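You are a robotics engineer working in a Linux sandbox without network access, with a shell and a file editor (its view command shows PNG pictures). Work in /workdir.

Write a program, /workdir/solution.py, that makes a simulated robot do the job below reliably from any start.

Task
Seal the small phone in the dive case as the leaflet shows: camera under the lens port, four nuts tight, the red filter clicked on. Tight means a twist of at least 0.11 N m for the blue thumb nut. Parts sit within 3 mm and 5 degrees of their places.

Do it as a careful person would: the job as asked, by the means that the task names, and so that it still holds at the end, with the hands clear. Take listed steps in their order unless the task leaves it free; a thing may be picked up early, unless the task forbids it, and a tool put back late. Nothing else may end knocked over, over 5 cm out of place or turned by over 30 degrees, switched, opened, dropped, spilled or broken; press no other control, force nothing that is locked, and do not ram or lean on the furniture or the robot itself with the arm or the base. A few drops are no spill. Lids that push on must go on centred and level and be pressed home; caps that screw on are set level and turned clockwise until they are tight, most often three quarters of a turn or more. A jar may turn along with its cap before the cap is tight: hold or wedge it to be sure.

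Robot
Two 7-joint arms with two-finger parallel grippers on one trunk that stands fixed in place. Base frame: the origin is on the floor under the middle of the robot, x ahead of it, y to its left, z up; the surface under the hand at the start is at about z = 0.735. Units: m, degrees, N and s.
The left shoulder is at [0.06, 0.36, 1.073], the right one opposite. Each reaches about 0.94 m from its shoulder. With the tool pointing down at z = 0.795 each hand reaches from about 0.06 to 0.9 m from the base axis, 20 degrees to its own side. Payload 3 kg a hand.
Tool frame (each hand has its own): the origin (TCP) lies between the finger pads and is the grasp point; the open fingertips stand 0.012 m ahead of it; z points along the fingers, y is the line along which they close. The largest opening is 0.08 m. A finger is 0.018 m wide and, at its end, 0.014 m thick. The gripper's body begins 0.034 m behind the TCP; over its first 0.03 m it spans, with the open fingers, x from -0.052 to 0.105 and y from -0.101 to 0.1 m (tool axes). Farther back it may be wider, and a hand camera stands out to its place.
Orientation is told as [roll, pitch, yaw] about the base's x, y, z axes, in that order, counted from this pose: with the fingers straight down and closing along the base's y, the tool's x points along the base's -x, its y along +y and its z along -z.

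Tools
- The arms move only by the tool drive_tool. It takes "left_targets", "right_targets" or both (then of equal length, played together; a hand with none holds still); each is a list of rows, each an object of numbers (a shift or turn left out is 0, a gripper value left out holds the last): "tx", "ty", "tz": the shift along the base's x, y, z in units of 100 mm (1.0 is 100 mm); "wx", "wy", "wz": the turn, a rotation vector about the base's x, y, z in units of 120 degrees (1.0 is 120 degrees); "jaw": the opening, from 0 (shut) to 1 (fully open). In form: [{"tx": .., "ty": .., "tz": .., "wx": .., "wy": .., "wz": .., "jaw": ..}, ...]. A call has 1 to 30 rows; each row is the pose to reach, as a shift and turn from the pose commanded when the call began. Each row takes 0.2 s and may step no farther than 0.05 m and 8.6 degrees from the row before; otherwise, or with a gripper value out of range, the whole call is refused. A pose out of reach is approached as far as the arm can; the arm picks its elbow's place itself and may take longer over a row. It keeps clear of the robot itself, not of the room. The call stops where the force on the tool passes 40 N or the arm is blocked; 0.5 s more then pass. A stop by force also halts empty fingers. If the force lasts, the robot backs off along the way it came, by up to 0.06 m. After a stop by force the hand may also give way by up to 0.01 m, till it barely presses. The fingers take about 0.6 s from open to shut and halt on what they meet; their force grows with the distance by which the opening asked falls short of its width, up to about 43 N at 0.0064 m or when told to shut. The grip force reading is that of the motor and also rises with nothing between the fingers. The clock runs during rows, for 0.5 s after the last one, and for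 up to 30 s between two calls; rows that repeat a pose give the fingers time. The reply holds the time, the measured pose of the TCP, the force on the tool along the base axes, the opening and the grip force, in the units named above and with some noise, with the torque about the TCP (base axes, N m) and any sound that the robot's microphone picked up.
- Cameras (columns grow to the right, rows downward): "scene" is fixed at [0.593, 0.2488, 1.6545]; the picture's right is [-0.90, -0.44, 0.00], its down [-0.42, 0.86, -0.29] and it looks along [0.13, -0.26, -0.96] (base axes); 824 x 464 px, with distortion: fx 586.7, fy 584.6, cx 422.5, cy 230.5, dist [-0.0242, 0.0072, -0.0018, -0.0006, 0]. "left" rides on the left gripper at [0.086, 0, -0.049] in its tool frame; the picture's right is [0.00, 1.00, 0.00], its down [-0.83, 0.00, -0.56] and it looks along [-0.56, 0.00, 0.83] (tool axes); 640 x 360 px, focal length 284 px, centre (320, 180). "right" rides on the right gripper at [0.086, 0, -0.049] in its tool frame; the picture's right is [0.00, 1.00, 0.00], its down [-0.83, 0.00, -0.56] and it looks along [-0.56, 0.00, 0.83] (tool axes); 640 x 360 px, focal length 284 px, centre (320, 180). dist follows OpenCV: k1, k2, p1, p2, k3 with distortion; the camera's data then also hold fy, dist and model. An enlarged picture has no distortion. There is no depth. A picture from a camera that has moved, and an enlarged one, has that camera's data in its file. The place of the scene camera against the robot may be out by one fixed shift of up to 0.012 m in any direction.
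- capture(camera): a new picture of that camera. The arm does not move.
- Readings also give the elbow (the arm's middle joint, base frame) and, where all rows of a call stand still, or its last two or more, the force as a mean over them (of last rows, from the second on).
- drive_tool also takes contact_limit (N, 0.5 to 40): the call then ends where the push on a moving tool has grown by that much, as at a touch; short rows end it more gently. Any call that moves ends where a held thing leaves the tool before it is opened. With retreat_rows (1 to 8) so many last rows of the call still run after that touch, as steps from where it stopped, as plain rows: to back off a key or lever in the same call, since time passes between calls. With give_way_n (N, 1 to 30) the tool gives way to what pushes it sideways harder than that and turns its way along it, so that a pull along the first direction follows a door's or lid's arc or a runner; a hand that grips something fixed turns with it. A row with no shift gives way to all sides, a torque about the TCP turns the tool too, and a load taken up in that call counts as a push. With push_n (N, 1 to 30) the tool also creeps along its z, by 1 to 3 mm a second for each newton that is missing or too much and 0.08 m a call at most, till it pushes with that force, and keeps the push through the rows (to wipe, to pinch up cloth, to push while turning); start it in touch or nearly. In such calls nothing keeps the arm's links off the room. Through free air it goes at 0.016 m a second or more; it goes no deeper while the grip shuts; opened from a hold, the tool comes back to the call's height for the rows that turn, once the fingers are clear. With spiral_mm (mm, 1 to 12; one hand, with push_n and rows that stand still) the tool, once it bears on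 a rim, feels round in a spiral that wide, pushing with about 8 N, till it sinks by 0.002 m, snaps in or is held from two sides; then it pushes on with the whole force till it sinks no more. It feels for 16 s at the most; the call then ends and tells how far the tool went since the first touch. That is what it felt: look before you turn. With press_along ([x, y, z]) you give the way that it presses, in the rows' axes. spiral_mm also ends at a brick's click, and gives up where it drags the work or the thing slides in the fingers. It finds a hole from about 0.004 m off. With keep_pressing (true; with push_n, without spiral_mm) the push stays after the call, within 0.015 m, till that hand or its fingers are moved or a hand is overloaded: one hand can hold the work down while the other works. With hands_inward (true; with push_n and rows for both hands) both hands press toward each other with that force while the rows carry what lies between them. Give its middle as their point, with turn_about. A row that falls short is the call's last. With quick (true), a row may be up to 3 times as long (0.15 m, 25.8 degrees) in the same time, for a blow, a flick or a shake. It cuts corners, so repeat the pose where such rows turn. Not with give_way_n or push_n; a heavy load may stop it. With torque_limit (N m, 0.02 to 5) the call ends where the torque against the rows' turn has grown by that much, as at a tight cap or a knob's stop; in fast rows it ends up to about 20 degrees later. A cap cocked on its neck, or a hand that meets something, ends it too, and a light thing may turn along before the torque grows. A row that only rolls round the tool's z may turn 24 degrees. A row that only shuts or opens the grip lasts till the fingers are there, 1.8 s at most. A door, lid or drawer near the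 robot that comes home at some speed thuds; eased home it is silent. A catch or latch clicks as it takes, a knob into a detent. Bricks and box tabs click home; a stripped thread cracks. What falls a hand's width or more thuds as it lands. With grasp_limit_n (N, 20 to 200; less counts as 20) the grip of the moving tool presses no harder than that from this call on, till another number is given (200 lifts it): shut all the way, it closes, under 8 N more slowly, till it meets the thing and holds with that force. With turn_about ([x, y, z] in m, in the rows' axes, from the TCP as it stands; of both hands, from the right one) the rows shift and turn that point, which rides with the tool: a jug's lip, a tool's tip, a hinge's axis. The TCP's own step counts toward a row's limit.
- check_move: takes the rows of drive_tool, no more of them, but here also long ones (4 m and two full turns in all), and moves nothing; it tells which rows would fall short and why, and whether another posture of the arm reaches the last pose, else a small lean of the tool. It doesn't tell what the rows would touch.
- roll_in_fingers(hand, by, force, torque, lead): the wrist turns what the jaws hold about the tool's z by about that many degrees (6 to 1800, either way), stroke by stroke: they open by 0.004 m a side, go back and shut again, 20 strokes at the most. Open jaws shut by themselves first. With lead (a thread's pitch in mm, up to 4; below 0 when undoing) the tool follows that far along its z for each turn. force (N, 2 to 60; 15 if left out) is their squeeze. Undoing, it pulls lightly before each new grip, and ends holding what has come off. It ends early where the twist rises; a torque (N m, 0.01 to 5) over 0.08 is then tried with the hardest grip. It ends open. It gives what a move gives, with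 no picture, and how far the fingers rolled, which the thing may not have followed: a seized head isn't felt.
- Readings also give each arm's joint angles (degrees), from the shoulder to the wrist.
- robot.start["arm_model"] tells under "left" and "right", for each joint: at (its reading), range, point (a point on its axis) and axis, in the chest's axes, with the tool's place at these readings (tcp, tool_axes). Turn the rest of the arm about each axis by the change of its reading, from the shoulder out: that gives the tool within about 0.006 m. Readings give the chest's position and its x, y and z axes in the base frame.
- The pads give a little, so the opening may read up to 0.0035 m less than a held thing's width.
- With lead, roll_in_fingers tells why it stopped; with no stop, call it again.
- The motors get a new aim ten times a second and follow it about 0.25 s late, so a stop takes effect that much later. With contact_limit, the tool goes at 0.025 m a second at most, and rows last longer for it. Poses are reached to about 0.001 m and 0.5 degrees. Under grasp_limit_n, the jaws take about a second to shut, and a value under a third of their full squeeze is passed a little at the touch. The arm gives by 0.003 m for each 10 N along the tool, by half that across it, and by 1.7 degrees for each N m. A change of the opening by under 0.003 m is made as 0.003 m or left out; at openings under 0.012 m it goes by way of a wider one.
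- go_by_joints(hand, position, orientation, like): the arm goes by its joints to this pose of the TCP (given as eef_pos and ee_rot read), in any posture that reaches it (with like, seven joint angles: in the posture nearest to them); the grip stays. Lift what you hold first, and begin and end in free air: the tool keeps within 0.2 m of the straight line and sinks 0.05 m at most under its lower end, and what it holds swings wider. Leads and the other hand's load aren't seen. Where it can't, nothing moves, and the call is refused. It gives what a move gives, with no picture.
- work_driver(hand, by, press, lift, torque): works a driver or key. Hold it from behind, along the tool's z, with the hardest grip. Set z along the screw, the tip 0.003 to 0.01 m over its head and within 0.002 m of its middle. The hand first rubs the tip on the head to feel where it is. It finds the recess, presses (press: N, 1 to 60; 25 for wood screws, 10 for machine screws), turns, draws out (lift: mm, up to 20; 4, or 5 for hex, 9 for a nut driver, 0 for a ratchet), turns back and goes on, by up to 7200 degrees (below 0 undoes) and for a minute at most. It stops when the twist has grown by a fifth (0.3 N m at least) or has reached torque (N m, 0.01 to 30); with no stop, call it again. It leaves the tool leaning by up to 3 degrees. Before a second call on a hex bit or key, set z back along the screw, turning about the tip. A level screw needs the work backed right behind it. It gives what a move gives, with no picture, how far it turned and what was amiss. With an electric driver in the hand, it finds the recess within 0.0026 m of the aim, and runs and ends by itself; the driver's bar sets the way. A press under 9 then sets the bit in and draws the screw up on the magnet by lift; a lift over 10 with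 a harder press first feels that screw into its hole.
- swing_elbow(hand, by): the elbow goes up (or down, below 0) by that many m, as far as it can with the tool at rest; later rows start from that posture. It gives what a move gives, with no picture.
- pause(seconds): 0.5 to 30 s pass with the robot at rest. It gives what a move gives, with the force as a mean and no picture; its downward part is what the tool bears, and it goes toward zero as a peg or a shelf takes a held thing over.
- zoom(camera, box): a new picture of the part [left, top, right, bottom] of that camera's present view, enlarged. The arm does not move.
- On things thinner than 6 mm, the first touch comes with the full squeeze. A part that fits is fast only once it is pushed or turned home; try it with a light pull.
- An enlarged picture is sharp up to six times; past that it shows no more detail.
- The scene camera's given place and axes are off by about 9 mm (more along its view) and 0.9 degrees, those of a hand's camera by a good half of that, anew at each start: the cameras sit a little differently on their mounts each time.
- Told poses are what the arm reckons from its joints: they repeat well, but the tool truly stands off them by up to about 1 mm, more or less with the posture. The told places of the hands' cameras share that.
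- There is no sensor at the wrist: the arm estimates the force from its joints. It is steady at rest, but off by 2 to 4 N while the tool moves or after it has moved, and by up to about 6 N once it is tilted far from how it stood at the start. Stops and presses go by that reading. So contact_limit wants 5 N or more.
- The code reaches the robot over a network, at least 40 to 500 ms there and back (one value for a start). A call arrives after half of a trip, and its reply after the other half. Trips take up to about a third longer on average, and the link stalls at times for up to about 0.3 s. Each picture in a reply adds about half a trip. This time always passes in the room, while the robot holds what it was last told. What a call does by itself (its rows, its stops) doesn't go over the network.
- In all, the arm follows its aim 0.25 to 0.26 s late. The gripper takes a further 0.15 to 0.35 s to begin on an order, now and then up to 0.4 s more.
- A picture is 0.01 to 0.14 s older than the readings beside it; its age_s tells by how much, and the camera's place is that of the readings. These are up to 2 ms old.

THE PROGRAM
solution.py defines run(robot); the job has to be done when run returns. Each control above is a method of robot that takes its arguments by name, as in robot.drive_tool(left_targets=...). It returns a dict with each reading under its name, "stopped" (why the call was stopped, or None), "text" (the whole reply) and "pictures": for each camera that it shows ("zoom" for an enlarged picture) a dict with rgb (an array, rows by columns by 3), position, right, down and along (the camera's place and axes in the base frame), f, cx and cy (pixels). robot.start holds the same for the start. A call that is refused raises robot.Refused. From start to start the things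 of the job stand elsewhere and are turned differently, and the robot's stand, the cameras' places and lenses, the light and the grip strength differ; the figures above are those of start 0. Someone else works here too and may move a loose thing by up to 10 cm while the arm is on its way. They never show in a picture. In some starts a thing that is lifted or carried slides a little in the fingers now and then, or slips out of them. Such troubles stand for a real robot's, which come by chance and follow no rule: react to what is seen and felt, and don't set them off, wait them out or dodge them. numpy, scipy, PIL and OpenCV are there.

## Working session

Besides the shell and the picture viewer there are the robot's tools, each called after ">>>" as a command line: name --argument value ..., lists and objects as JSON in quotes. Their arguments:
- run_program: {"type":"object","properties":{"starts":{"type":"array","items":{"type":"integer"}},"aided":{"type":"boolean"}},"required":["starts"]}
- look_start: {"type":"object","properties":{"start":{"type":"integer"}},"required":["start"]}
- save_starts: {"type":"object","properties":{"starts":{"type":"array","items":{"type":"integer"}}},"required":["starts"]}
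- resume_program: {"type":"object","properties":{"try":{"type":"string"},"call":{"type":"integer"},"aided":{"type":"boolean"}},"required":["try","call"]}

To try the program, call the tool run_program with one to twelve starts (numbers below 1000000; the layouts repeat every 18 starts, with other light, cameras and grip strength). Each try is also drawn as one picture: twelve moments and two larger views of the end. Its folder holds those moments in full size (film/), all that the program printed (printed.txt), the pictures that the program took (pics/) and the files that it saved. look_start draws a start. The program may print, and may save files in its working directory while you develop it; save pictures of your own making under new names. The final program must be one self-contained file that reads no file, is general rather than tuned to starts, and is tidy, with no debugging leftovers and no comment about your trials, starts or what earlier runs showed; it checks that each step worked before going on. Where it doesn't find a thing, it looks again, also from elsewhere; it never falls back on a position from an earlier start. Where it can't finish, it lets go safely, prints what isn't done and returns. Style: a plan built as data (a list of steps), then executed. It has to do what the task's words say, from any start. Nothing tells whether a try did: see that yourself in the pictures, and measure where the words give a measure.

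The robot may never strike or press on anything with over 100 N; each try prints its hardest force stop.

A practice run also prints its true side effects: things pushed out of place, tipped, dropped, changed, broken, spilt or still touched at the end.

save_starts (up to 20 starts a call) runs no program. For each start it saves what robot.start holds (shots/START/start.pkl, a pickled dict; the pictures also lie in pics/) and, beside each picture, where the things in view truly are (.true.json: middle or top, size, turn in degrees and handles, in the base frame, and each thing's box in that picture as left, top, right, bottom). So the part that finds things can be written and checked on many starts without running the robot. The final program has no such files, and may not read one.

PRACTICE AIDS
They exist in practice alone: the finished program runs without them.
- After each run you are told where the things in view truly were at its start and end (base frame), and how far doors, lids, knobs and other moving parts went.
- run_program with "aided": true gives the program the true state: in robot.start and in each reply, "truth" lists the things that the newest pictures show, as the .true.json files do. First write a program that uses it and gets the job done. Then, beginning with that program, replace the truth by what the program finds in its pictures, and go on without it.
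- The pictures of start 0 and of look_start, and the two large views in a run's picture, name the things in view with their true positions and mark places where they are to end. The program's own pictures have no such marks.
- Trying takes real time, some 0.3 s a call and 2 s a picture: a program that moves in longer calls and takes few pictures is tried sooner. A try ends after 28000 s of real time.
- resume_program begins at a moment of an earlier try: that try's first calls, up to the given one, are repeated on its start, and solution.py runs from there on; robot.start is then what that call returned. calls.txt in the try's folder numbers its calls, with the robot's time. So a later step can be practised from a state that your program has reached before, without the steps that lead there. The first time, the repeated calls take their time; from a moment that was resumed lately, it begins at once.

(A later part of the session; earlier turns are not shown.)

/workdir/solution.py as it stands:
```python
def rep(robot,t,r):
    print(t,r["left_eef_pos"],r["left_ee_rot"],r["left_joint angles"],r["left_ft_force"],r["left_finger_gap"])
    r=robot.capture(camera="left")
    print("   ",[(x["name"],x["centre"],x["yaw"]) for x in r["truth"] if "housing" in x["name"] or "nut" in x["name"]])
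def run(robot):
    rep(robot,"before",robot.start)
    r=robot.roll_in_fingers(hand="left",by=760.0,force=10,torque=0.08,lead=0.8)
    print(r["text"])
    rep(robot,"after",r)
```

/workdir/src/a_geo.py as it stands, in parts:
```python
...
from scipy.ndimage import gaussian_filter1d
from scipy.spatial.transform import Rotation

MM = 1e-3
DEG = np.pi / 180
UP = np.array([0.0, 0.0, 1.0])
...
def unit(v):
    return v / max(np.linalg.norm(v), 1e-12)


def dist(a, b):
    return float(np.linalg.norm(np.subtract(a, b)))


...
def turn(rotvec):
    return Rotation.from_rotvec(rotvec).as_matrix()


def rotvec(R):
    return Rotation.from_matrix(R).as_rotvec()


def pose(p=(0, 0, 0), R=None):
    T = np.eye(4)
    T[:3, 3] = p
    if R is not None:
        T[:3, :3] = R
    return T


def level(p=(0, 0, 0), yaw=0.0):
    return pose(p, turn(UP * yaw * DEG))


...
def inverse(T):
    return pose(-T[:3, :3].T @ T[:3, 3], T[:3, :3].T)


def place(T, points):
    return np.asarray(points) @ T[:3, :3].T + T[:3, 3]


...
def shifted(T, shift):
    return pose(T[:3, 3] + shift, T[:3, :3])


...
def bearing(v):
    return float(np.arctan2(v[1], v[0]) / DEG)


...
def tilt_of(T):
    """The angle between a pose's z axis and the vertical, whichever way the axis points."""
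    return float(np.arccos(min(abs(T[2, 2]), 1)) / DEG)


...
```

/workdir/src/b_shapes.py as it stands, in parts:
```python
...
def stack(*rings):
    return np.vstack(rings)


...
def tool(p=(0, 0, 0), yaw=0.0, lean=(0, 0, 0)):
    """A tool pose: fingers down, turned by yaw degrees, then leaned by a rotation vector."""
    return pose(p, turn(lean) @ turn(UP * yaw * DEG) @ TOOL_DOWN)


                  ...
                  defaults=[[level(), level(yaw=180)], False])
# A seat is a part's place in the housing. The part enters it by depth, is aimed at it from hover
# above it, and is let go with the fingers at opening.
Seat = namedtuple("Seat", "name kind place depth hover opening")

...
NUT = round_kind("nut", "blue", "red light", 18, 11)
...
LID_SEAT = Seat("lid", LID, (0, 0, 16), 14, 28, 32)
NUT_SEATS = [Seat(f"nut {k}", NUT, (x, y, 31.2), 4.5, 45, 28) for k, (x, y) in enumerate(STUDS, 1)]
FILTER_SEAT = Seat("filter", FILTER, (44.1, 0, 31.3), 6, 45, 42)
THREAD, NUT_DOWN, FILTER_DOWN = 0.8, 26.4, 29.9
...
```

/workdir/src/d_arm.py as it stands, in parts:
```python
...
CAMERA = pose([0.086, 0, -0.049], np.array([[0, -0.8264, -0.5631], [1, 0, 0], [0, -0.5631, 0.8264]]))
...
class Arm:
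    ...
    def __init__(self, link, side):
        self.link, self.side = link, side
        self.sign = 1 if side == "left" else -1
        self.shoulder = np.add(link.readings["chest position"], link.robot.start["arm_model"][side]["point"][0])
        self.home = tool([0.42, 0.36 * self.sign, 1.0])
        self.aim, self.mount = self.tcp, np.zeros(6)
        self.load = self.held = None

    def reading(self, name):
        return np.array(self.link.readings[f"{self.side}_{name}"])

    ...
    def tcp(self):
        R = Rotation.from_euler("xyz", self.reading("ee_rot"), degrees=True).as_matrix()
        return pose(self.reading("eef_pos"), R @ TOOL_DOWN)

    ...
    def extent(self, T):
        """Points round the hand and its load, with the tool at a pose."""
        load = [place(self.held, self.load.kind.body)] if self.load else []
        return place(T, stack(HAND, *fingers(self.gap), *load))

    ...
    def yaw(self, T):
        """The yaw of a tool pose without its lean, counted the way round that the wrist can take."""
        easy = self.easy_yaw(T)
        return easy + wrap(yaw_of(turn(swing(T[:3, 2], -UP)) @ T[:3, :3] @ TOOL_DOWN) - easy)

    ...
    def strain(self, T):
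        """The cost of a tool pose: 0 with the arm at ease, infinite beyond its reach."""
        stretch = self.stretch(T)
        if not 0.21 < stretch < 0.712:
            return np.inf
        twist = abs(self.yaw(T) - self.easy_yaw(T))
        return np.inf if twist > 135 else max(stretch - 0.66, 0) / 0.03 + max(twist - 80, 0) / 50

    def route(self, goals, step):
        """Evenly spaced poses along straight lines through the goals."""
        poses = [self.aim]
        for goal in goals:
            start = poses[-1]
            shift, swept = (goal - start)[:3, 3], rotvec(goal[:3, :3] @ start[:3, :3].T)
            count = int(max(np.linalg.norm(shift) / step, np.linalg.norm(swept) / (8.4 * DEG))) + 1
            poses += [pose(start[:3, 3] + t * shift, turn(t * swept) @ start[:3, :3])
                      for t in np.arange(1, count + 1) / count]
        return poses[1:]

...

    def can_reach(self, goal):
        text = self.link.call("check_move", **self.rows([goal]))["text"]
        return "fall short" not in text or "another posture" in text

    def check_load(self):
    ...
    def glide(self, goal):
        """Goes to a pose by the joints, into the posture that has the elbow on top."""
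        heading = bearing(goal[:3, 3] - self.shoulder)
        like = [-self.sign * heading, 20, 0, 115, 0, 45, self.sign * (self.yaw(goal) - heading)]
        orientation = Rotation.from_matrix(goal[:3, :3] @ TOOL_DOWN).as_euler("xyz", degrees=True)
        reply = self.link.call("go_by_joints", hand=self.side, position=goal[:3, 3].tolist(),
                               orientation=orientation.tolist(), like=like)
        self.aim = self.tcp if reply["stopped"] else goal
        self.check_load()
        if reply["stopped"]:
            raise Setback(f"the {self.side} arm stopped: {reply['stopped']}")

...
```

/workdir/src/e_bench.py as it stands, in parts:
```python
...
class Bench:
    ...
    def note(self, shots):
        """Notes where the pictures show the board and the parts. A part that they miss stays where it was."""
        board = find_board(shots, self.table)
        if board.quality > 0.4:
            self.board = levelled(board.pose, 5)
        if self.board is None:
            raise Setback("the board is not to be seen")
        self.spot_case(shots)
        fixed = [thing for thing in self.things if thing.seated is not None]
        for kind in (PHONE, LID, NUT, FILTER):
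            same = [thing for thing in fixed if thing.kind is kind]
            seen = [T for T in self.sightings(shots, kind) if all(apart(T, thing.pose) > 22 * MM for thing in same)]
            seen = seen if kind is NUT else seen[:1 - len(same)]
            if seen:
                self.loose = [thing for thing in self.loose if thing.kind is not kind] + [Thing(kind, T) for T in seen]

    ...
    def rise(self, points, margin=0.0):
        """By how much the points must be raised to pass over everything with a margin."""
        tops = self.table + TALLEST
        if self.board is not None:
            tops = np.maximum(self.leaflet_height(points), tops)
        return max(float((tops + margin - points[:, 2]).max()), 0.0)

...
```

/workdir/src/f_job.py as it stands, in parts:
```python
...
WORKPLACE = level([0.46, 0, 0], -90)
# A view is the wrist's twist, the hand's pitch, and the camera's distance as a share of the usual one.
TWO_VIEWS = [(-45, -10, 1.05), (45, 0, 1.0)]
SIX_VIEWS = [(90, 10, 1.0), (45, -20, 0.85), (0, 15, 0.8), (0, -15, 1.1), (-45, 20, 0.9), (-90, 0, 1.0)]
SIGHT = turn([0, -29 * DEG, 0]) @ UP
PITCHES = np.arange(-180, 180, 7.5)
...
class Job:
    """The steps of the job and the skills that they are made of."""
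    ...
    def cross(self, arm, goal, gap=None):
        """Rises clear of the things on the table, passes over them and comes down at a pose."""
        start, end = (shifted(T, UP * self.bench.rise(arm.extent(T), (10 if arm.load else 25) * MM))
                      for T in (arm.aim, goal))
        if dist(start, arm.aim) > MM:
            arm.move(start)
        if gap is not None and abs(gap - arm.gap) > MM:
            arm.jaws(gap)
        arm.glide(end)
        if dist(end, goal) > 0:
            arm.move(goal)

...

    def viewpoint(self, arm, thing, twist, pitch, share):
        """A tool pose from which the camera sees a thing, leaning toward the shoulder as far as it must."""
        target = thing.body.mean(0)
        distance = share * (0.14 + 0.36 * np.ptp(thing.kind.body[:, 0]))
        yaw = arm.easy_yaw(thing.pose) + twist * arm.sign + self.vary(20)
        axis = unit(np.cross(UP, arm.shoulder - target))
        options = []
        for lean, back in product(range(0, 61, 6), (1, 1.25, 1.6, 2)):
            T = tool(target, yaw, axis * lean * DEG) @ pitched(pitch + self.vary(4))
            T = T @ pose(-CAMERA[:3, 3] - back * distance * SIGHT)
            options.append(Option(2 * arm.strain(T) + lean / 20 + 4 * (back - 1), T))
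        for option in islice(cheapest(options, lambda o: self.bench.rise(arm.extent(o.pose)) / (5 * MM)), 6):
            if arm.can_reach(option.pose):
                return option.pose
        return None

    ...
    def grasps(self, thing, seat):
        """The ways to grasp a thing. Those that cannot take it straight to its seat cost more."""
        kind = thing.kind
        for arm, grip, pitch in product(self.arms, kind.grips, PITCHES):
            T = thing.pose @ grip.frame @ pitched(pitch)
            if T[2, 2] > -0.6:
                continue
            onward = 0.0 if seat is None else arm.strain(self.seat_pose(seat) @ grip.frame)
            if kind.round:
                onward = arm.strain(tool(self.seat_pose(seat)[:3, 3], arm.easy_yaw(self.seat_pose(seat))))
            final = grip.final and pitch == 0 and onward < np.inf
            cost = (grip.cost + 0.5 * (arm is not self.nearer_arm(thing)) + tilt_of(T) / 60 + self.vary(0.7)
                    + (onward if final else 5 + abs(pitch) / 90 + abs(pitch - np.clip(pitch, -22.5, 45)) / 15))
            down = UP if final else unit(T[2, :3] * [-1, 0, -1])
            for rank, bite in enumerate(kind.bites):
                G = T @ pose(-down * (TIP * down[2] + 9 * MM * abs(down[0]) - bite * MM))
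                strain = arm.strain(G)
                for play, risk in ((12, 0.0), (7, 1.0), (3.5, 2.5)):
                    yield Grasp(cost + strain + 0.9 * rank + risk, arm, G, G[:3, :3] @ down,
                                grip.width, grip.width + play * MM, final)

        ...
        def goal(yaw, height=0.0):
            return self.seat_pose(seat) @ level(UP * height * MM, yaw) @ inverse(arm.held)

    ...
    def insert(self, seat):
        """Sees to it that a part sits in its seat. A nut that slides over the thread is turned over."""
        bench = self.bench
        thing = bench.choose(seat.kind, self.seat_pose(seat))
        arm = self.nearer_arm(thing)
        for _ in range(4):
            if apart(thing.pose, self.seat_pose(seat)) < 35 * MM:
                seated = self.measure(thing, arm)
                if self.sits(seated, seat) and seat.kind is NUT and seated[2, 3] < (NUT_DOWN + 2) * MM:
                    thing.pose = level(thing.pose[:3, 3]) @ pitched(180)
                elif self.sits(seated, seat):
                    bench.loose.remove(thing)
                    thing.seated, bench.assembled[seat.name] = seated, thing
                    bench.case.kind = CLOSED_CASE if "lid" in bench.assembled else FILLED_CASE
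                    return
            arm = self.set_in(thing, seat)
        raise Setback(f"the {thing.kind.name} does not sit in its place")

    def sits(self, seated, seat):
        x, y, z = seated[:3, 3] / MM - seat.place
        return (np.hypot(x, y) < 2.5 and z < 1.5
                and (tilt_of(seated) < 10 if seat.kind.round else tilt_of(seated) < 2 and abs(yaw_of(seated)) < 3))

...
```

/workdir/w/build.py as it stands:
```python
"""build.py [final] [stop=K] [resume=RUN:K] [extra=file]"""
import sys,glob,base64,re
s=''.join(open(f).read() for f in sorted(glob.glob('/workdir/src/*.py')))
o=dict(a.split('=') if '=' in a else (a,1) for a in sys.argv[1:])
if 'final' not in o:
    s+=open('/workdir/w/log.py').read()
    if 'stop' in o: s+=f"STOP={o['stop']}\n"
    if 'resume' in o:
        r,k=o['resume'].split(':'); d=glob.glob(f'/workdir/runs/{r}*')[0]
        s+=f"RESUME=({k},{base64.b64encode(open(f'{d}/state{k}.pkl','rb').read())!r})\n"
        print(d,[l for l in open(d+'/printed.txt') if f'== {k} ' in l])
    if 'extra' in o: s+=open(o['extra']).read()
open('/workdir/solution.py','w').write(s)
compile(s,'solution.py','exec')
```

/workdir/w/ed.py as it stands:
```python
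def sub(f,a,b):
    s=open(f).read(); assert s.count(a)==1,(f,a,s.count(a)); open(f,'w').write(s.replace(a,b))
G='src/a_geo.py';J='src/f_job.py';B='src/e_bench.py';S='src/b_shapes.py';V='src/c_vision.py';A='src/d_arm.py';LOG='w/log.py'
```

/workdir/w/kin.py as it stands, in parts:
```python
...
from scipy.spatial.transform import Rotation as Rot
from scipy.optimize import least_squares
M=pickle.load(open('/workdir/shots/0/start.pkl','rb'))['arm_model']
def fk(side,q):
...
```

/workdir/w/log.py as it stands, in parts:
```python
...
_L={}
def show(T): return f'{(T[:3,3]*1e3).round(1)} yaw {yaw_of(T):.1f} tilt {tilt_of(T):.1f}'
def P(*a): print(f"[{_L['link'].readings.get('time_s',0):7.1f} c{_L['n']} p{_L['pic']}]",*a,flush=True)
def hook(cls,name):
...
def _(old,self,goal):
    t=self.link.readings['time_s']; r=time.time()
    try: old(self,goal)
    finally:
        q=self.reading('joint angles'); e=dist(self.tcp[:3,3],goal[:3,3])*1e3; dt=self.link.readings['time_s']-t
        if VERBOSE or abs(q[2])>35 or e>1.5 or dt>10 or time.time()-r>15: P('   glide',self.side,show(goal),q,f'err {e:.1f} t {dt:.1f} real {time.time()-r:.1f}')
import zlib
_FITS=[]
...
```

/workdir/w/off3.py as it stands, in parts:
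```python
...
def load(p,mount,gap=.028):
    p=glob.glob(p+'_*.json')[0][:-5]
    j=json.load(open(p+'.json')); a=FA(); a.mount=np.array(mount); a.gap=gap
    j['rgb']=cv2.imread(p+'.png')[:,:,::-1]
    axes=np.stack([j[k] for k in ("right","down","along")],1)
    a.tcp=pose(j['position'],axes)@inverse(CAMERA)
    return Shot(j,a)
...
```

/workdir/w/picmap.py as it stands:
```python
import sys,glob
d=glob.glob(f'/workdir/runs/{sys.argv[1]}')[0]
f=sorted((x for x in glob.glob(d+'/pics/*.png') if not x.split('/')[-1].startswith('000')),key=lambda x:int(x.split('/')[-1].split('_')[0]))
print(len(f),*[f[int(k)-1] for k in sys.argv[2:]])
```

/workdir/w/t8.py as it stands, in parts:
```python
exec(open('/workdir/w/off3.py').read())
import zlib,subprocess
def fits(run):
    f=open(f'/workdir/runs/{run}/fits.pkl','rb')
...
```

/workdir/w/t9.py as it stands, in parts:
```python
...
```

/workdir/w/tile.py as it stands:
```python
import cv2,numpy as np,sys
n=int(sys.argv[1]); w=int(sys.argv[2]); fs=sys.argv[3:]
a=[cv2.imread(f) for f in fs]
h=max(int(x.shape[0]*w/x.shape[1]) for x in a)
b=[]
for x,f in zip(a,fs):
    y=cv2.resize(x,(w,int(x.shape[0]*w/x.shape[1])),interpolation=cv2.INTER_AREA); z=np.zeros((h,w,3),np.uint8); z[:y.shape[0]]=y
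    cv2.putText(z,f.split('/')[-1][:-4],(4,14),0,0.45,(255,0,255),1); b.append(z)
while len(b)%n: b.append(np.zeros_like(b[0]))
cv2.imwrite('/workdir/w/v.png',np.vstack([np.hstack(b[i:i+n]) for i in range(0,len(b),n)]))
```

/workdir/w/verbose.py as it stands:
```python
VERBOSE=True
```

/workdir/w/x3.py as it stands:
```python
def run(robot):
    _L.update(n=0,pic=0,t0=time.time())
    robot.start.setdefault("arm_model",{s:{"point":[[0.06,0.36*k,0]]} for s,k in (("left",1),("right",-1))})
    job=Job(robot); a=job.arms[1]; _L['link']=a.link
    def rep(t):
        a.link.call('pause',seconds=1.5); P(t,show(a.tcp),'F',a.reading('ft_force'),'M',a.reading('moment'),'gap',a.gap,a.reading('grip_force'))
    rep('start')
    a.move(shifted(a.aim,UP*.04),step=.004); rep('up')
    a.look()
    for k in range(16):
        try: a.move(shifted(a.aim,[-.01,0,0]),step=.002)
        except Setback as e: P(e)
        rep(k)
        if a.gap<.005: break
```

View /workdir/w/v.png

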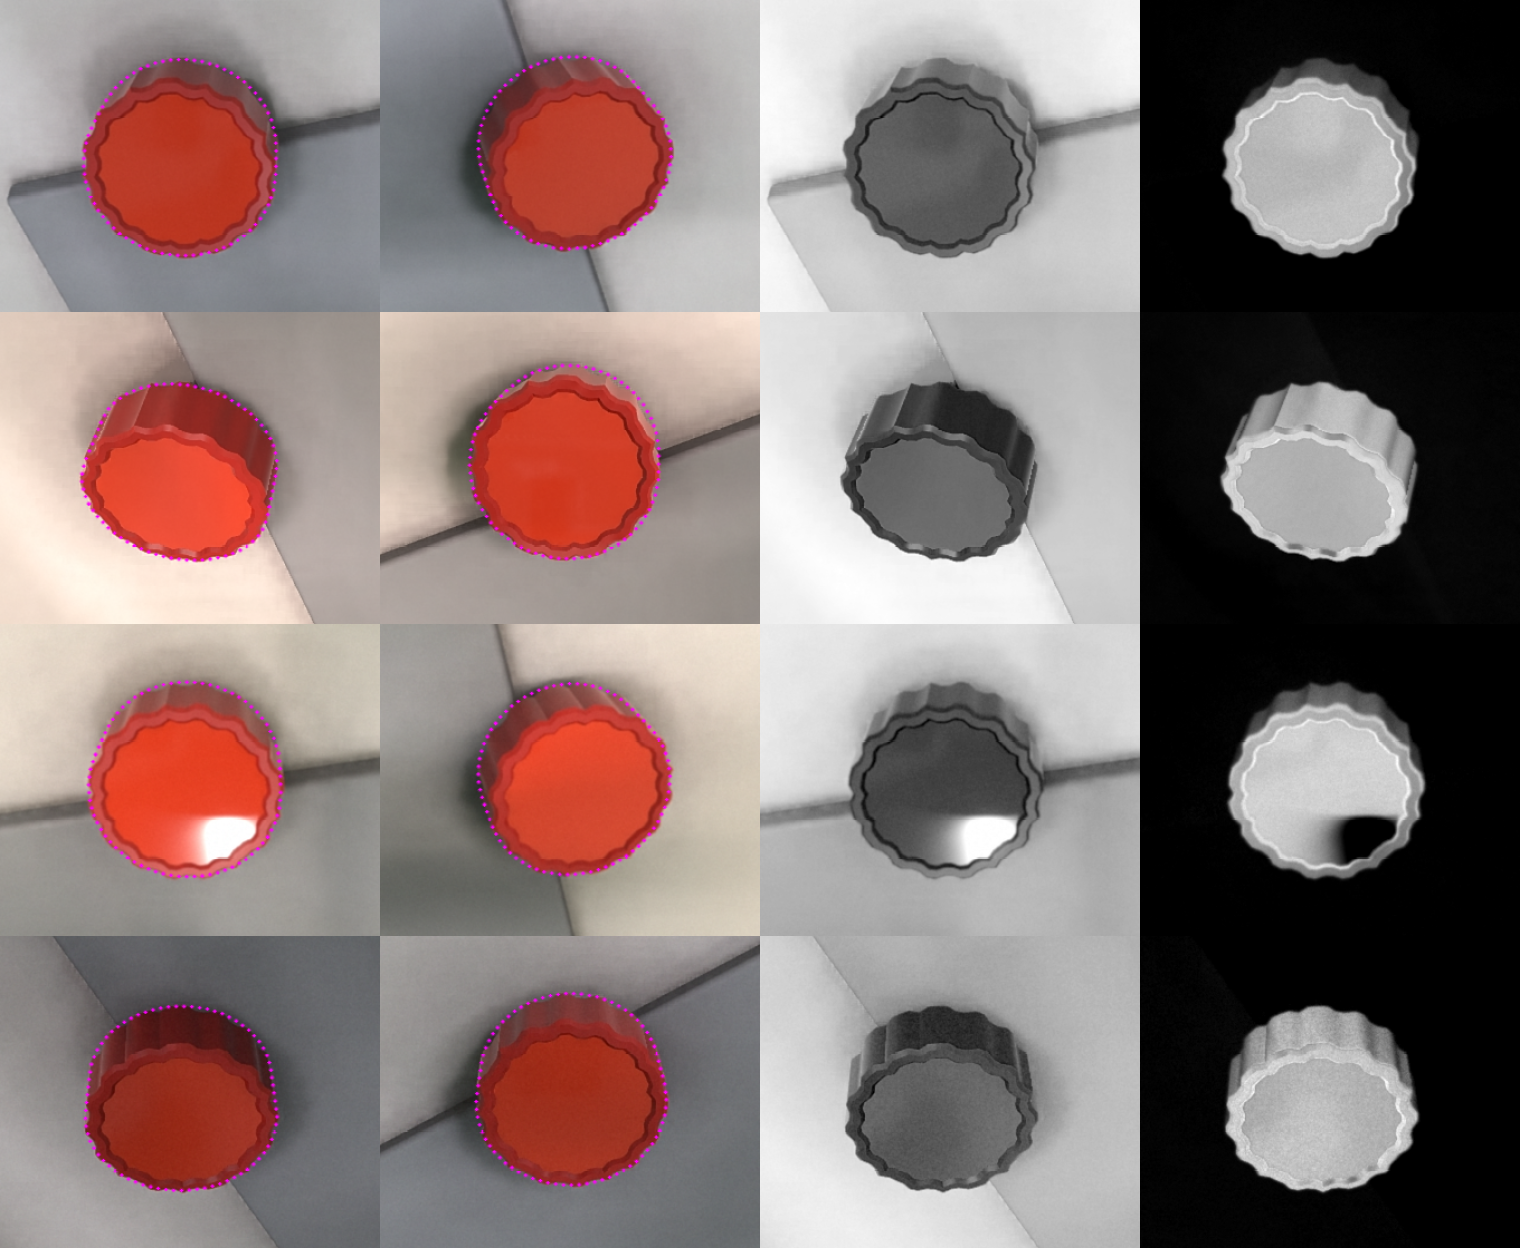

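```bash
cd /workdir; rm -rf w/src_v3; cp -r src w/src_v3; python - <<'E'
exec(open('w/ed.py').read())
sub(G,"from scipy.spatial.transform import Rotation","from scipy.optimize import least_squares\nfrom scipy.spatial.transform import Rotation")
sub(A,'''        self.shoulder = np.add(link.readings["chest position"], link.robot.start["arm_model"][side]["point"][0])
''','''        self.model = {name: np.array(value) for name, value in link.robot.start["arm_model"][side].items()}
        self.chest = pose(link.readings["chest position"], np.transpose(link.readings["chest axes"]))
        self.shoulder = place(self.chest, self.model["point"][0])
''')
sub(A,'''    def route(self, goals, step):''','''    def forward(self, angles):
        """The tool pose at some joint angles."""
        T, model = self.chest, self.model
        for R, point in zip(turn(model["axis"] * (angles - model["at"])[:, None] * DEG), model["point"]):
            T = T @ pose(point - R @ point, R)
        return T @ pose(model["tcp"], model["tool_axes"].T)

    def posture(self, goal, like):
        """The joint angles that reach a pose and lie nearest to given ones."""
        def errors(angles):
            E = inverse(goal) @ self.forward(angles)
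            return np.r_[E[:3, 3] / MM, rotvec(E[:3, :3]) / (0.2 * DEG), (angles - like) / 100]

        low, high = self.model["range"].T + [[2], [-2]]
        return least_squares(errors, np.clip(like, low + 1, high - 1), bounds=(low, high), max_nfev=60).x

    def easy_posture(self, goal):
        """The joint angles that reach a pose with the elbow on top."""
        heading = bearing(goal[:3, 3] - self.shoulder)
        return self.posture(goal, [-self.sign * heading, 20, 0, 115, 0, 45, self.sign * (self.yaw(goal) - heading)])

    def sweep(self, start, goal):
        """Points round the hand and its load along a glide, which may sag well under the straight line."""
        path = np.linspace(self.posture(start, self.reading("joint angles")), self.easy_posture(goal), 15)
        return stack(*[self.extent(self.forward(angles)) for angles in path])

    def route(self, goals, step):''')
sub(A,'''        """Goes to a pose by the joints, into the posture that has the elbow on top."""
        heading = bearing(goal[:3, 3] - self.shoulder)
        like = [-self.sign * heading, 20, 0, 115, 0, 45, self.sign * (self.yaw(goal) - heading)]
''','''        """Goes to a pose by the joints, into the easy posture."""
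''')
sub(A,"like=like)","like=self.easy_posture(goal).tolist())")
sub(J,'''        start, end = (shifted(T, UP * self.bench.rise(arm.extent(T), (10 if arm.load else 25) * MM))
                      for T in (arm.aim, goal))
''','''        clearance = (7 if arm.load else 15) * MM
        for height in clearance + np.arange(4, 150, 12) * MM:
            start, end = (shifted(T, UP * self.bench.rise(arm.extent(T), height)) for T in (arm.aim, goal))
            if not self.bench.rise(arm.sweep(start, end), clearance):
                break
''')
sub(J,'''# A view is the wrist's twist, the hand's pitch, and the camera's distance as a share of the usual one.
TWO_VIEWS = [(-45, -10, 1.05), (45, 0, 1.0)]
SIX_VIEWS = [(90, 10, 1.0), (45, -20, 0.85), (0, 15, 0.8), (0, -15, 1.1), (-45, 20, 0.9), (-90, 0, 1.0)]
''','''# A view is the wrist's twist, the hand's pitch, the camera's distance as a share of the usual one,
# and how many millimetres aside it looks.
TWO_VIEWS = [(-45, -10, 1.05, 0), (45, 0, 1.0, 0)]
SIX_VIEWS = [(90, 10, 1.0, 45), (45, -20, 0.85, -45), (0, 15, 0.8, 60), (0, -15, 1.1, -75),
             (-45, 20, 0.9, 45), (-90, 0, 1.0, -45)]
''')
sub(J,"def viewpoint(self, arm, thing, twist, pitch, share):","def viewpoint(self, arm, thing, twist, pitch, share, aside):")
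sub(J,"T = T @ pose(-CAMERA[:3, 3] - back * distance * SIGHT)","T = T @ pose([0, aside * MM, 0] - CAMERA[:3, 3] - back * distance * SIGHT)")
sub(B,"if board.quality > 0.4:","if board.quality > 0.22:")
E
cat > w/t10.py <<'E'
exec(open('/workdir/w/t9.py').read())
import time
class R: start=pickle.load(open('/workdir/shots/0/start.pkl','rb'))
job=Job(R); b=job.bench; b.board=level([.64,0,.735])
rng=np.random.default_rng(1); bad=0; n=0; t0=time.time(); big=[]
for k in range(400):
    arm=job.arms[k%2]
    lean=unit(np.r_[rng.normal(size=2),0])*rng.choice([0,0,20,40,55,70])*DEG
    T=tool([rng.uniform(.35,.82),rng.uniform(-.1,.35)*arm.sign,rng.uniform(.79,.95)],rng.uniform(0,360),lean)
    if arm.strain(T)==np.inf: continue
    n+=1; q=arm.easy_posture(T); F=arm.forward(q); e=dist(F[:3,3],T[:3,3])*1e3; a=np.linalg.norm(rotvec(F[:3,:3]@T[:3,:3].T))/DEG
    if e>1 or a>1: bad+=1; print(arm.side,show(T),f'strain {arm.strain(T):.1f} e {e:.1f} a {a:.1f}',q.round())
    elif abs(q[2])>70 or abs(q[4])>100: big.append((round(tilt_of(T)),q.round()))
print(n,bad,(time.time()-t0)/n); print(len(big),*big[:12],sep='\n')
E
python w/t10.py
```

```text
left [417.68 222.82 834.21] yaw -127.5 tilt 55.0 strain 0.7 e 47.3 a 14.7 [-83.  59.  67. 172.  -0. -31.   6.]
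right [631.78 -17.16 832.29] yaw -63.4 tilt 55.0 strain 0.0 e 4.1 a 1.7 [ -15.   58.   47.  122.   -0.  -31. -105.]
left [642.49 -47.48 808.11] yaw 14.5 tilt 70.0 strain 0.6 e 2.6 a 1.0 [ -22.   89.   61.  110.  -15.  -31. -207.]
right [ 514.21 -239.85  800.46] yaw -113.6 tilt 55.0 strain 0.0 e 9.8 a 3.7 [ 99.  71. -60. 154.   0. -31.  13.]
left [722.15 203.91 857.46] yaw -144.3 tilt 70.0 strain 0.0 e 4.9 a 2.0 [-52.  88.  70. 121.  -0. -31. -43.]
left [426.45  56.42 803.24] yaw 68.6 tilt 70.0 strain 0.0 e 8.4 a 3.1 [138.  97. -57. 154.   8. -31.  -6.]
left [499.81 257.   840.97] yaw 70.6 tilt 70.0 strain 0.0 e 33.2 a 11.4 [ -96.   97.   57.  161.   -8.  -31. -173.]
right [530.06  88.19 812.42] yaw -50.6 tilt 70.0 strain 0.0 e 28.1 a 11.2 [ -27.   97.   68.  121.   -4.  -31. -143.]
left [578.34 332.29 813.04] yaw 21.8 tilt 40.0 strain 0.7 e 10.1 a 3.9 [  23.   29.  -18.  148.    0.  -31. -152.]
right [ 694.39 -334.72  868.17] yaw -29.6 tilt 55.0 strain 0.7 e 15.7 a 6.3 [ -18.   35.   20.  130.   -0.  -31. -171.]
left [721.65 317.46 815.8 ] yaw 124.2 tilt 55.0 strain 0.0 e 13.6 a 5.4 [-32.  52.  36. 120.  -0. -31. -62.]
left [569.12  18.87 847.24] yaw 96.6 tilt 70.0 strain 0.0 e 49.1 a 19.9 [-40.  83.  67. 129.  -0. -31. -99.]
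left [785.63 246.84 879.18] yaw -126.3 tilt 70.0 strain 0.1 e 15.3 a 5.7 [-44.  76.  63. 108.  -0. -31. -16.]
right [ 674.72 -320.05  925.79] yaw -94.5 tilt 55.0 strain 0.0 e 9.6 a 3.9 [-25.  26.  28. 137.  -0. -31. -81.]
right [574.56  79.75 840.94] yaw 138.4 tilt 55.0 strain 0.8 e 13.5 a 5.3 [ 35.  42.   6. 119.  -0. -31.  74.]
266 15 0.028989956791239575
7
(55, array([  54.,    8.,    4.,  147., -104.,   45.,  -55.]))
(55, array([   8.,    8.,   -5.,  136.,  115.,   31., -138.]))
(55, array([  92.,   41.,  -77.,  138.,  132.,   53., -207.]))
(70, array([ -70.,   67.,   73.,  143.,    3.,   41., -207.]))
(40, array([  -0.,    9.,   18.,  133., -116.,    5.,  -26.]))
(70, array([  66.,   19.,    3.,  147., -103.,   67.,   95.]))
(40, array([  35.,    6.,    5.,  149., -115.,   24.,   34.]))
```

```bash
cd /workdir; python - <<'E'
exec(open('w/ed.py').read())
sub(A,'''    def can_reach(self, goal):
''','''    def can_reach(self, goal):
        if dist(self.forward(self.easy_posture(goal)), goal) > 3 * MM:
            return False
''')
sub(S,'''# A seat is a part's place in the housing. The part enters it by depth, is aimed at it from hover
# above it, and is let go with the fingers at opening.
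Seat = namedtuple("Seat", "name kind place depth hover opening")''','''# A seat is a part's place in the housing. The part is aimed at it from hover above it, feels its
# way over the last depth, and is let go with the fingers at opening. A part that is upside down
# comes to rest at the height inverted.
Seat = namedtuple("Seat", "name kind place depth hover opening inverted", defaults=[np.inf])''')
sub(S,"(x, y, 31.2), 4.5, 45, 28)","(x, y, 31.2), 4.5, 45, 28, 26.4)")
sub(S,"(44.1, 0, 31.3), 6, 45, 42)","(44.1, 0, 31.3), 12, 45, 42, 37)")
sub(J,"if T[2, 2] > -0.6:","if T[2, 2] > -0.3:")
sub(J,'''A nut that slides over the thread is turned over."""''','''One that comes to lie there upside down is turned over."""''')
sub(J,'''                if self.sits(seated, seat) and seat.kind is NUT and seated[2, 3] < (NUT_DOWN + 2) * MM:
''','''                x, y, z = seated[:3, 3] / MM - [*seat.place[:2], seat.inverted]
                if np.hypot(x, y) < 6 and abs(z) < 2 and tilt_of(seated) < 10:
''')
sub(LOG,'''    robot.start.setdefault("arm_model",{s:{"point":[[0.06,0.36*k,0]]} for s,k in (("left",1),("right",-1))})
''','''    robot.start.setdefault("arm_model",MODEL)
''')
sub(LOG,'''    t=self.link.readings['time_s']; r=time.time()
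    try: old(self,goal)
    finally:
        q=self.reading('joint angles'); e=dist(self.tcp[:3,3],goal[:3,3])*1e3; dt=self.link.readings['time_s']-t
        if VERBOSE or abs(q[2])>35 or e>1.5 or dt>10 or time.time()-r>15: P('   glide',self.side,show(goal),q,f'err {e:.1f} t {dt:.1f} real {time.time()-r:.1f}')
''','''    t=self.link.readings['time_s']; r=time.time(); want=self.easy_posture(goal); low=self.sweep(self.aim,goal)[:,2].min()*1e3
    try: old(self,goal)
    finally:
        q=self.reading('joint angles'); e=dist(self.tcp[:3,3],goal[:3,3])*1e3; dt=self.link.readings['time_s']-t
        if VERBOSE or abs(q-want).max()>8 or low<784 or e>2.5 or dt>10 or time.time()-r>15: P('   glide',self.side,show(goal),q,(want-q).round(),f'low {low:.0f} err {e:.1f} t {dt:.1f} real {time.time()-r:.1f}')
''')
s=open('w/build.py').read()
s=s.replace("    if 'stop' in o:","    import pickle; s+=f\"MODEL={pickle.load(open('/workdir/shots/0/start.pkl','rb'))['arm_model']!r}\\n\"\n    if 'stop' in o:")
open('w/build.py','w').write(s)
E
python w/build.py resume=029_start17:17; tail -c 600 solution.py | head -c 300; cat w/verbose.py
```

```text
/workdir/runs/029_start17 ['[ 1965.0 c883 p205] == 17 set the filter on the port  (real 979 s, table 735.4)\n']
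UKEsBSwRLBIaUaBKJQ4Cg6C8UtCDVPwwqG0QW9+0/gqLOPH50vr/rz3hhACDYP2ixklFfLO6/KV1cBbSP1D8el299SHS2vxmguz/by7O/DJph8/J7pr9beMssiRDCP/TQmUMGpu8/Zg6W7F1n6D8AAAAAAAAAAAAAAAAAAAAAAAAAAAAAAAAAAAAAAADwP5R0lGJoBWgISwCFlGgKh5RSlChLAUsESwSGlGgSiUOAutq/aF1G7T/FgAkEWQzZv2z+xkf0dbk/ZmV6wleXsj9Cj2+peavZP9Sop6OIGO0/rXxVERBOSE=True
```

>>> resume_program --try "029_start17" --call 883

```text
start 17: the program ran to its end; ended at 2211 s after 141 calls; force stops 0; side effects: none; picture: runs/032_start17/film.png
truly, at the start (base frame, m): dive housing middle [0.52, 0.012, 0.756], turned 86.0 degrees; small teal phone middle [0.694, -0.018, 0.745], turned 9.0 degrees; clear housing lid middle [0.618, -0.22, 0.75], turned 17.0 degrees; blue thumb nut middle [0.617, 0.221, 0.746], turned 28.0 degrees; blue thumb nut middle [0.512, 0.216, 0.746], turned -88.0 degrees; blue thumb nut middle [0.775, 0.269, 0.744], turned -48.0 degrees; blue thumb nut middle [0.768, 0.184, 0.746], turned -118.0 degrees; red lens filter middle [0.699, 0.182, 0.747], turned 130.0 degrees; dive case board middle [0.64, 0.005, 0.738], turned -90.0 degrees
truly, at the end (base frame, m): dive housing middle [0.421, 0.0, 0.75], turned 176.0 degrees; small teal phone middle [0.421, -0.008, 0.743], turned 176.0 degrees; clear housing lid middle [0.421, -0.008, 0.76], turned 176.0 degrees; blue thumb nut middle [0.388, 0.068, 0.761], turned -71.0 degrees; blue thumb nut middle [0.453, -0.083, 0.761], turned -149.0 degrees; blue thumb nut middle [0.377, -0.078, 0.761], turned 6.0 degrees; blue thumb nut middle [0.463, 0.062, 0.761], turned 98.0 degrees; red lens filter middle [0.418, -0.052, 0.764], turned -96.0 degrees
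2 3. ] gap 0.0339
[ 2086.5 c61 p12]   put filter [570.1   5.7 759.3] yaw 94.3 tilt 82.5 lean 52
[ 2099.5 c69 p14]   fit filter q 0.98 [566.4   4.6 757.2] yaw 87.6 tilt 90.0 | d [-3.7 -1.1 -2.1] 
[ 2108.5 c75 p15]   fit filter q 0.79 [566.4   4.7 757.6] yaw -92.3 tilt 90.0 | d [-0.   0.1  0.4] 
[ 2113.3 c77 p15]    feel left 16.0 short 0.0 F [ 1.5  0.6 -1. ] gap 0.047
[ 2116.8 c79 p15]   grasp filter left cost 7.6 final False lean 30 yaw -181 stretch 0.639 open 47 gap 33.9 grip 24.1 held [5.8 0.  9.6] 60
[ 2130.3 c84 p15]    feel left 24.0 short 3.6 F [-1.5  2.2  0.4] gap 0.0339
[ 2133.8 c86 p15]   put filter [570.1   5.7 753.5] yaw -120.0 tilt 15.0 lean 45
[ 2142.2 c93 p17]   fit filter q 0.79 [567.9   2.8 747.5] yaw -71.6 tilt 1.2 | d [-2.2 -2.8 -6.1] 
[ 2148.4 c99 p18]   fit filter q 0.83 [568.    3.4 747.5] yaw -71.4 tilt 0.0 | d [0.1 0.6 0. ] 
[ 2154.3 c102 p18]    feel left 16.0 short 0.0 F [-0.6  1.9 -1.9] gap 0.0458
[ 2157.8 c104 p18]   grasp filter left cost 0.0 final True lean 0 yaw -87 stretch 0.544 open 47 gap 34.2 grip 24.3 held [0.4 0.  8.3] 0
[ 2161.0 c107 p19]   fit filter q 0.82 [416.9 -51.2 810.9] yaw -94.4 tilt 2.5 | d [0.  0.4 0.3] 
[ 2161.0 c108 p20]   fit housing q 1.00 [420.2  -8.  734.6] yaw -94.2 tilt 0.0 | d [ 0.3 -0.4 -0. ] 
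[ 2166.8 c110 p20]    feel left 18.0 short 0.0 F [-1.6  2.9  3.5] gap 0.0342
[ 2178.8 c121 p24]   fit housing q 0.93 [420.   -7.6 734.4] yaw -94.3 tilt 0.2 | d [-0.2  0.4 -0.1] 
[ 2178.8 c121 p24]   fit filter q 0.80 [417.1 -52.8 765. ] yaw -147.8 tilt 2.0 | d [-0.6 -0.4 -0.8] 
[ 2178.8 c121 p24]   measured filter [45.3  0.5 30.6] yaw -53.6 tilt 2.0
[ 2178.8 c121 p24] == 18 click the filter on  (real 99 s, table 735.4)
[ 2187.7 c125 p25]   fit housing q 0.91 [421.6  -8.1 735. ] yaw -95.8 tilt 0.3 | d [ 1.6 -0.6  0.6] 
[ 2192.3 c127 p25]    feel right 10.0 short 3.5 F [ 1.2 -2.4  3.1] gap 0.0
[ 2194.5 c128 p25]    press 15 {} moved [ 0.   0.2 -0.4] 
[ 2196.6 c129 p25]    drive_tool ['heard: snap']
[ 2196.6 c129 p25]    press 20 {} moved [-0.2 -0.3 -1.1] snap
[ 2207.0 c139 p29]   fit housing q 0.96 [421.2  -8.  735.6] yaw -95.8 tilt 0.3 | d [-0.4  0.2  0.6] 
[ 2207.0 c139 p29]   fit filter q 0.68 [417.2 -52.2 765.1] yaw 131.1 tilt 2.5 | d [-0.2  0.9 -0.7] 
[ 2207.0 c139 p29]   measured filter [44.4  0.4 29.5] yaw -133.1 tilt 2.5
[ 2207.0 c139 p29] == 19 draw the hands back  (real 110 s, table 735.4)
Done: the phone is sealed in, four nuts are tight and the filter is clicked on.
[ 2211.1 c141 p29] end real 111 s
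```

```bash
cd /workdir; head -32 runs/032_start17/printed.txt | cut -c1-190; python w/tile.py 4 400 $(python w/picmap.py 032_start17 2 7 10 11 13 15 17 23 | cut -d' ' -f2-)
```

```text
[ 1970.7 c0 p0] == 17 set the filter on the port  (real 0 s, table 735.4)
[ 1979.0 c6 p2]   fit filter q 0.71 [683.7 137.4 746. ] yaw 81.5 tilt 10.2 | d [-1.3  4.6 -1.8] 
[ 1986.8 c12 p3]   fit filter q 0.68 [683.7 137.5 746. ] yaw 81.2 tilt 10.2 | d [0.  0.1 0. ] 
[ 1992.8 c15 p3]    feel left 16.0 short 0.0 F [-0.7 -0.4 -1.3] gap 0.047
[ 1996.2 c17 p3]   grasp filter left cost 1.1 final True lean 10 yaw -129 stretch 0.577 open 47 gap 34.2 grip 23.2 held [-0.2  0.  10.1] 0
[ 2000.0 c20 p4]   fit filter q 0.65 [417.6 -53.  812.2] yaw -95.8 tilt 0.7 | d [-0.1 -0.9 -0.1] 
[ 2000.0 c21 p5]   fit housing q 0.99 [419.9  -7.8 734.5] yaw -94.3 tilt 0.1 | d [-2.1  0.9 -0.9] 
[ 2005.8 c23 p5]    feel left 18.0 short 6.5 F [-0.2  1.5 -2. ] gap 0.0339
[ 2008.0 c24 p5]    press 8 {} moved [ 0.  -0.3 -0.4] 
[ 2024.9 c25 p5]    drive_tool ["left joints allow a turn about the tool's z of: [200.0, -210.0]", 'the left tool went since the first touch: [0.0003, 0.0007, -0.0008]']
[ 2024.9 c25 p5]    press 8 {'spiral_mm': 3} moved [ 0.4  0.6 -0.6] 
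[ 2037.4 c36 p9]   fit housing q 0.90 [419.9  -7.6 734.6] yaw -94.1 tilt 0.1 | d [-0.   0.3  0.1] 
[ 2037.4 c36 p9]   fit filter q 0.72 [417.4 -51.5 770.7] yaw -127.3 tilt 5.8 | d [0.1 0.7 4.9] 
[ 2037.4 c36 p9]   measured filter [44.   0.7 36.1] yaw -33.2 tilt 5.8
[ 2048.7 c43 p11]   fit filter q 0.65 [417.1 -51.7 772.1] yaw 143.3 tilt 9.2 | d [-0.3 -0.3  1.4] 
[ 2058.2 c49 p12]   fit filter q 0.43 [417.2 -49.1 771.8] yaw -36.5 tilt 9.2 | d [ 0.1  2.6 -0.3] 
[ 2064.3 c52 p12]    feel right 16.0 short 0.0 F [-0.2 -1.3  2.3] gap 0.047
[ 2068.0 c54 p12]   grasp filter right cost 13.2 final False lean 39 yaw 86 stretch 0.332 open 47 gap 33.9 grip 23.9 held [ 7.5 -0.   8.9] 45
[ 2083.1 c59 p12]    feel right 24.0 short 4.0 F [2.3 0.2 3. ] gap 0.0339
[ 2086.5 c61 p12]   put filter [570.1   5.7 759.3] yaw 94.3 tilt 82.5 lean 52
[ 2099.5 c69 p14]   fit filter q 0.98 [566.4   4.6 757.2] yaw 87.6 tilt 90.0 | d [-3.7 -1.1 -2.1] 
[ 2108.5 c75 p15]   fit filter q 0.79 [566.4   4.7 757.6] yaw -92.3 tilt 90.0 | d [-0.   0.1  0.4] 
[ 2113.3 c77 p15]    feel left 16.0 short 0.0 F [ 1.5  0.6 -1. ] gap 0.047
[ 2116.8 c79 p15]   grasp filter left cost 7.6 final False lean 30 yaw -181 stretch 0.639 open 47 gap 33.9 grip 24.1 held [5.8 0.  9.6] 60
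[ 2130.3 c84 p15]    feel left 24.0 short 3.6 F [-1.5  2.2  0.4] gap 0.0339
[ 2133.8 c86 p15]   put filter [570.1   5.7 753.5] yaw -120.0 tilt 15.0 lean 45
[ 2142.2 c93 p17]   fit filter q 0.79 [567.9   2.8 747.5] yaw -71.6 tilt 1.2 | d [-2.2 -2.8 -6.1] 
[ 2148.4 c99 p18]   fit filter q 0.83 [568.    3.4 747.5] yaw -71.4 tilt 0.0 | d [0.1 0.6 0. ] 
[ 2154.3 c102 p18]    feel left 16.0 short 0.0 F [-0.6  1.9 -1.9] gap 0.0458
[ 2157.8 c104 p18]   grasp filter left cost 0.0 final True lean 0 yaw -87 stretch 0.544 open 47 gap 34.2 grip 24.3 held [0.4 0.  8.3] 0
[ 2161.0 c107 p19]   fit filter q 0.82 [416.9 -51.2 810.9] yaw -94.4 tilt 2.5 | d [0.  0.4 0.3] 
[ 2161.0 c108 p20]   fit housing q 1.00 [420.2  -8.  734.6] yaw -94.2 tilt 0.0 | d [ 0.3 -0.4 -0. ] 
```

View /workdir/w/v.png

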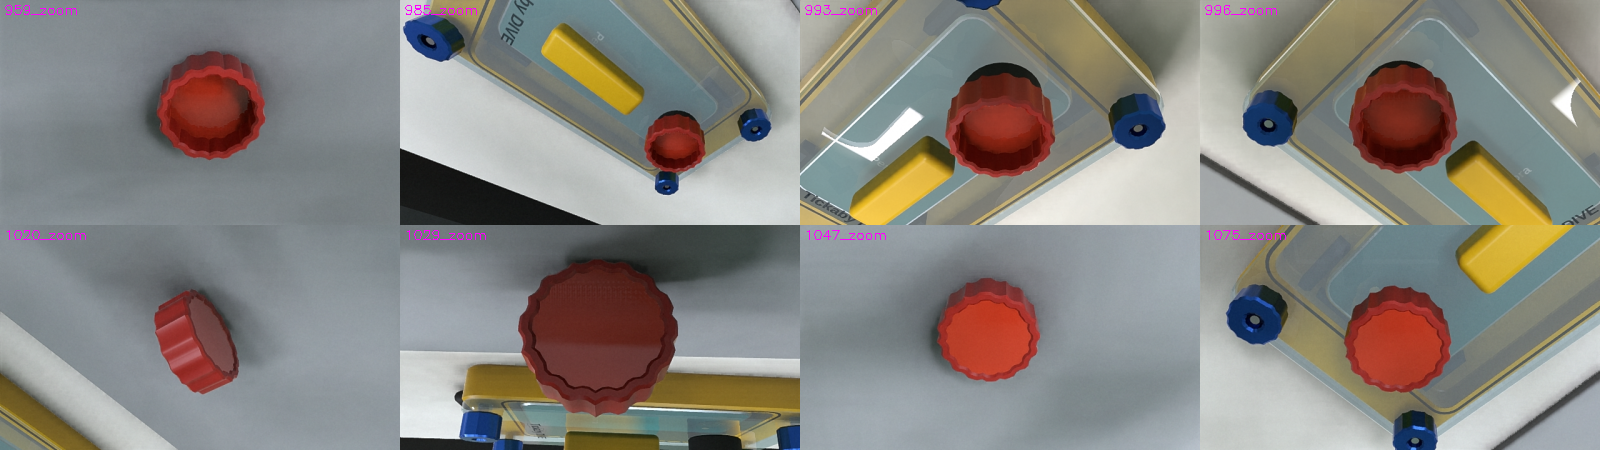

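```bash
cd /workdir; python - <<'E'
exec(open('w/ed.py').read())
sub(J,"abs(z) < 2 and tilt_of(seated) < 10:","abs(z) < 2 and tilt_of(seated) < 15:")
sub(LOG,'''def P(*a): print(f"[{_L['link'].readings.get('time_s',0):7.1f} c{_L['n']} p{_L['pic']}]",*a,flush=True)''',
'''import builtins
def P(*a):
    with open('log.txt','a') as f: builtins.print(f"[{_L['link'].readings.get('time_s',0):7.1f} c{_L['n']} p{_L['pic']}]",*a,file=f)
def print(*a): P(*a); builtins.print(*(str(x)[:150] for x in a),flush=True)''')
s=open('w/build.py').read().replace("printed.txt","log.txt"); open('w/build.py','w').write(s)
E
python w/build.py
```

```text
(no output)
```

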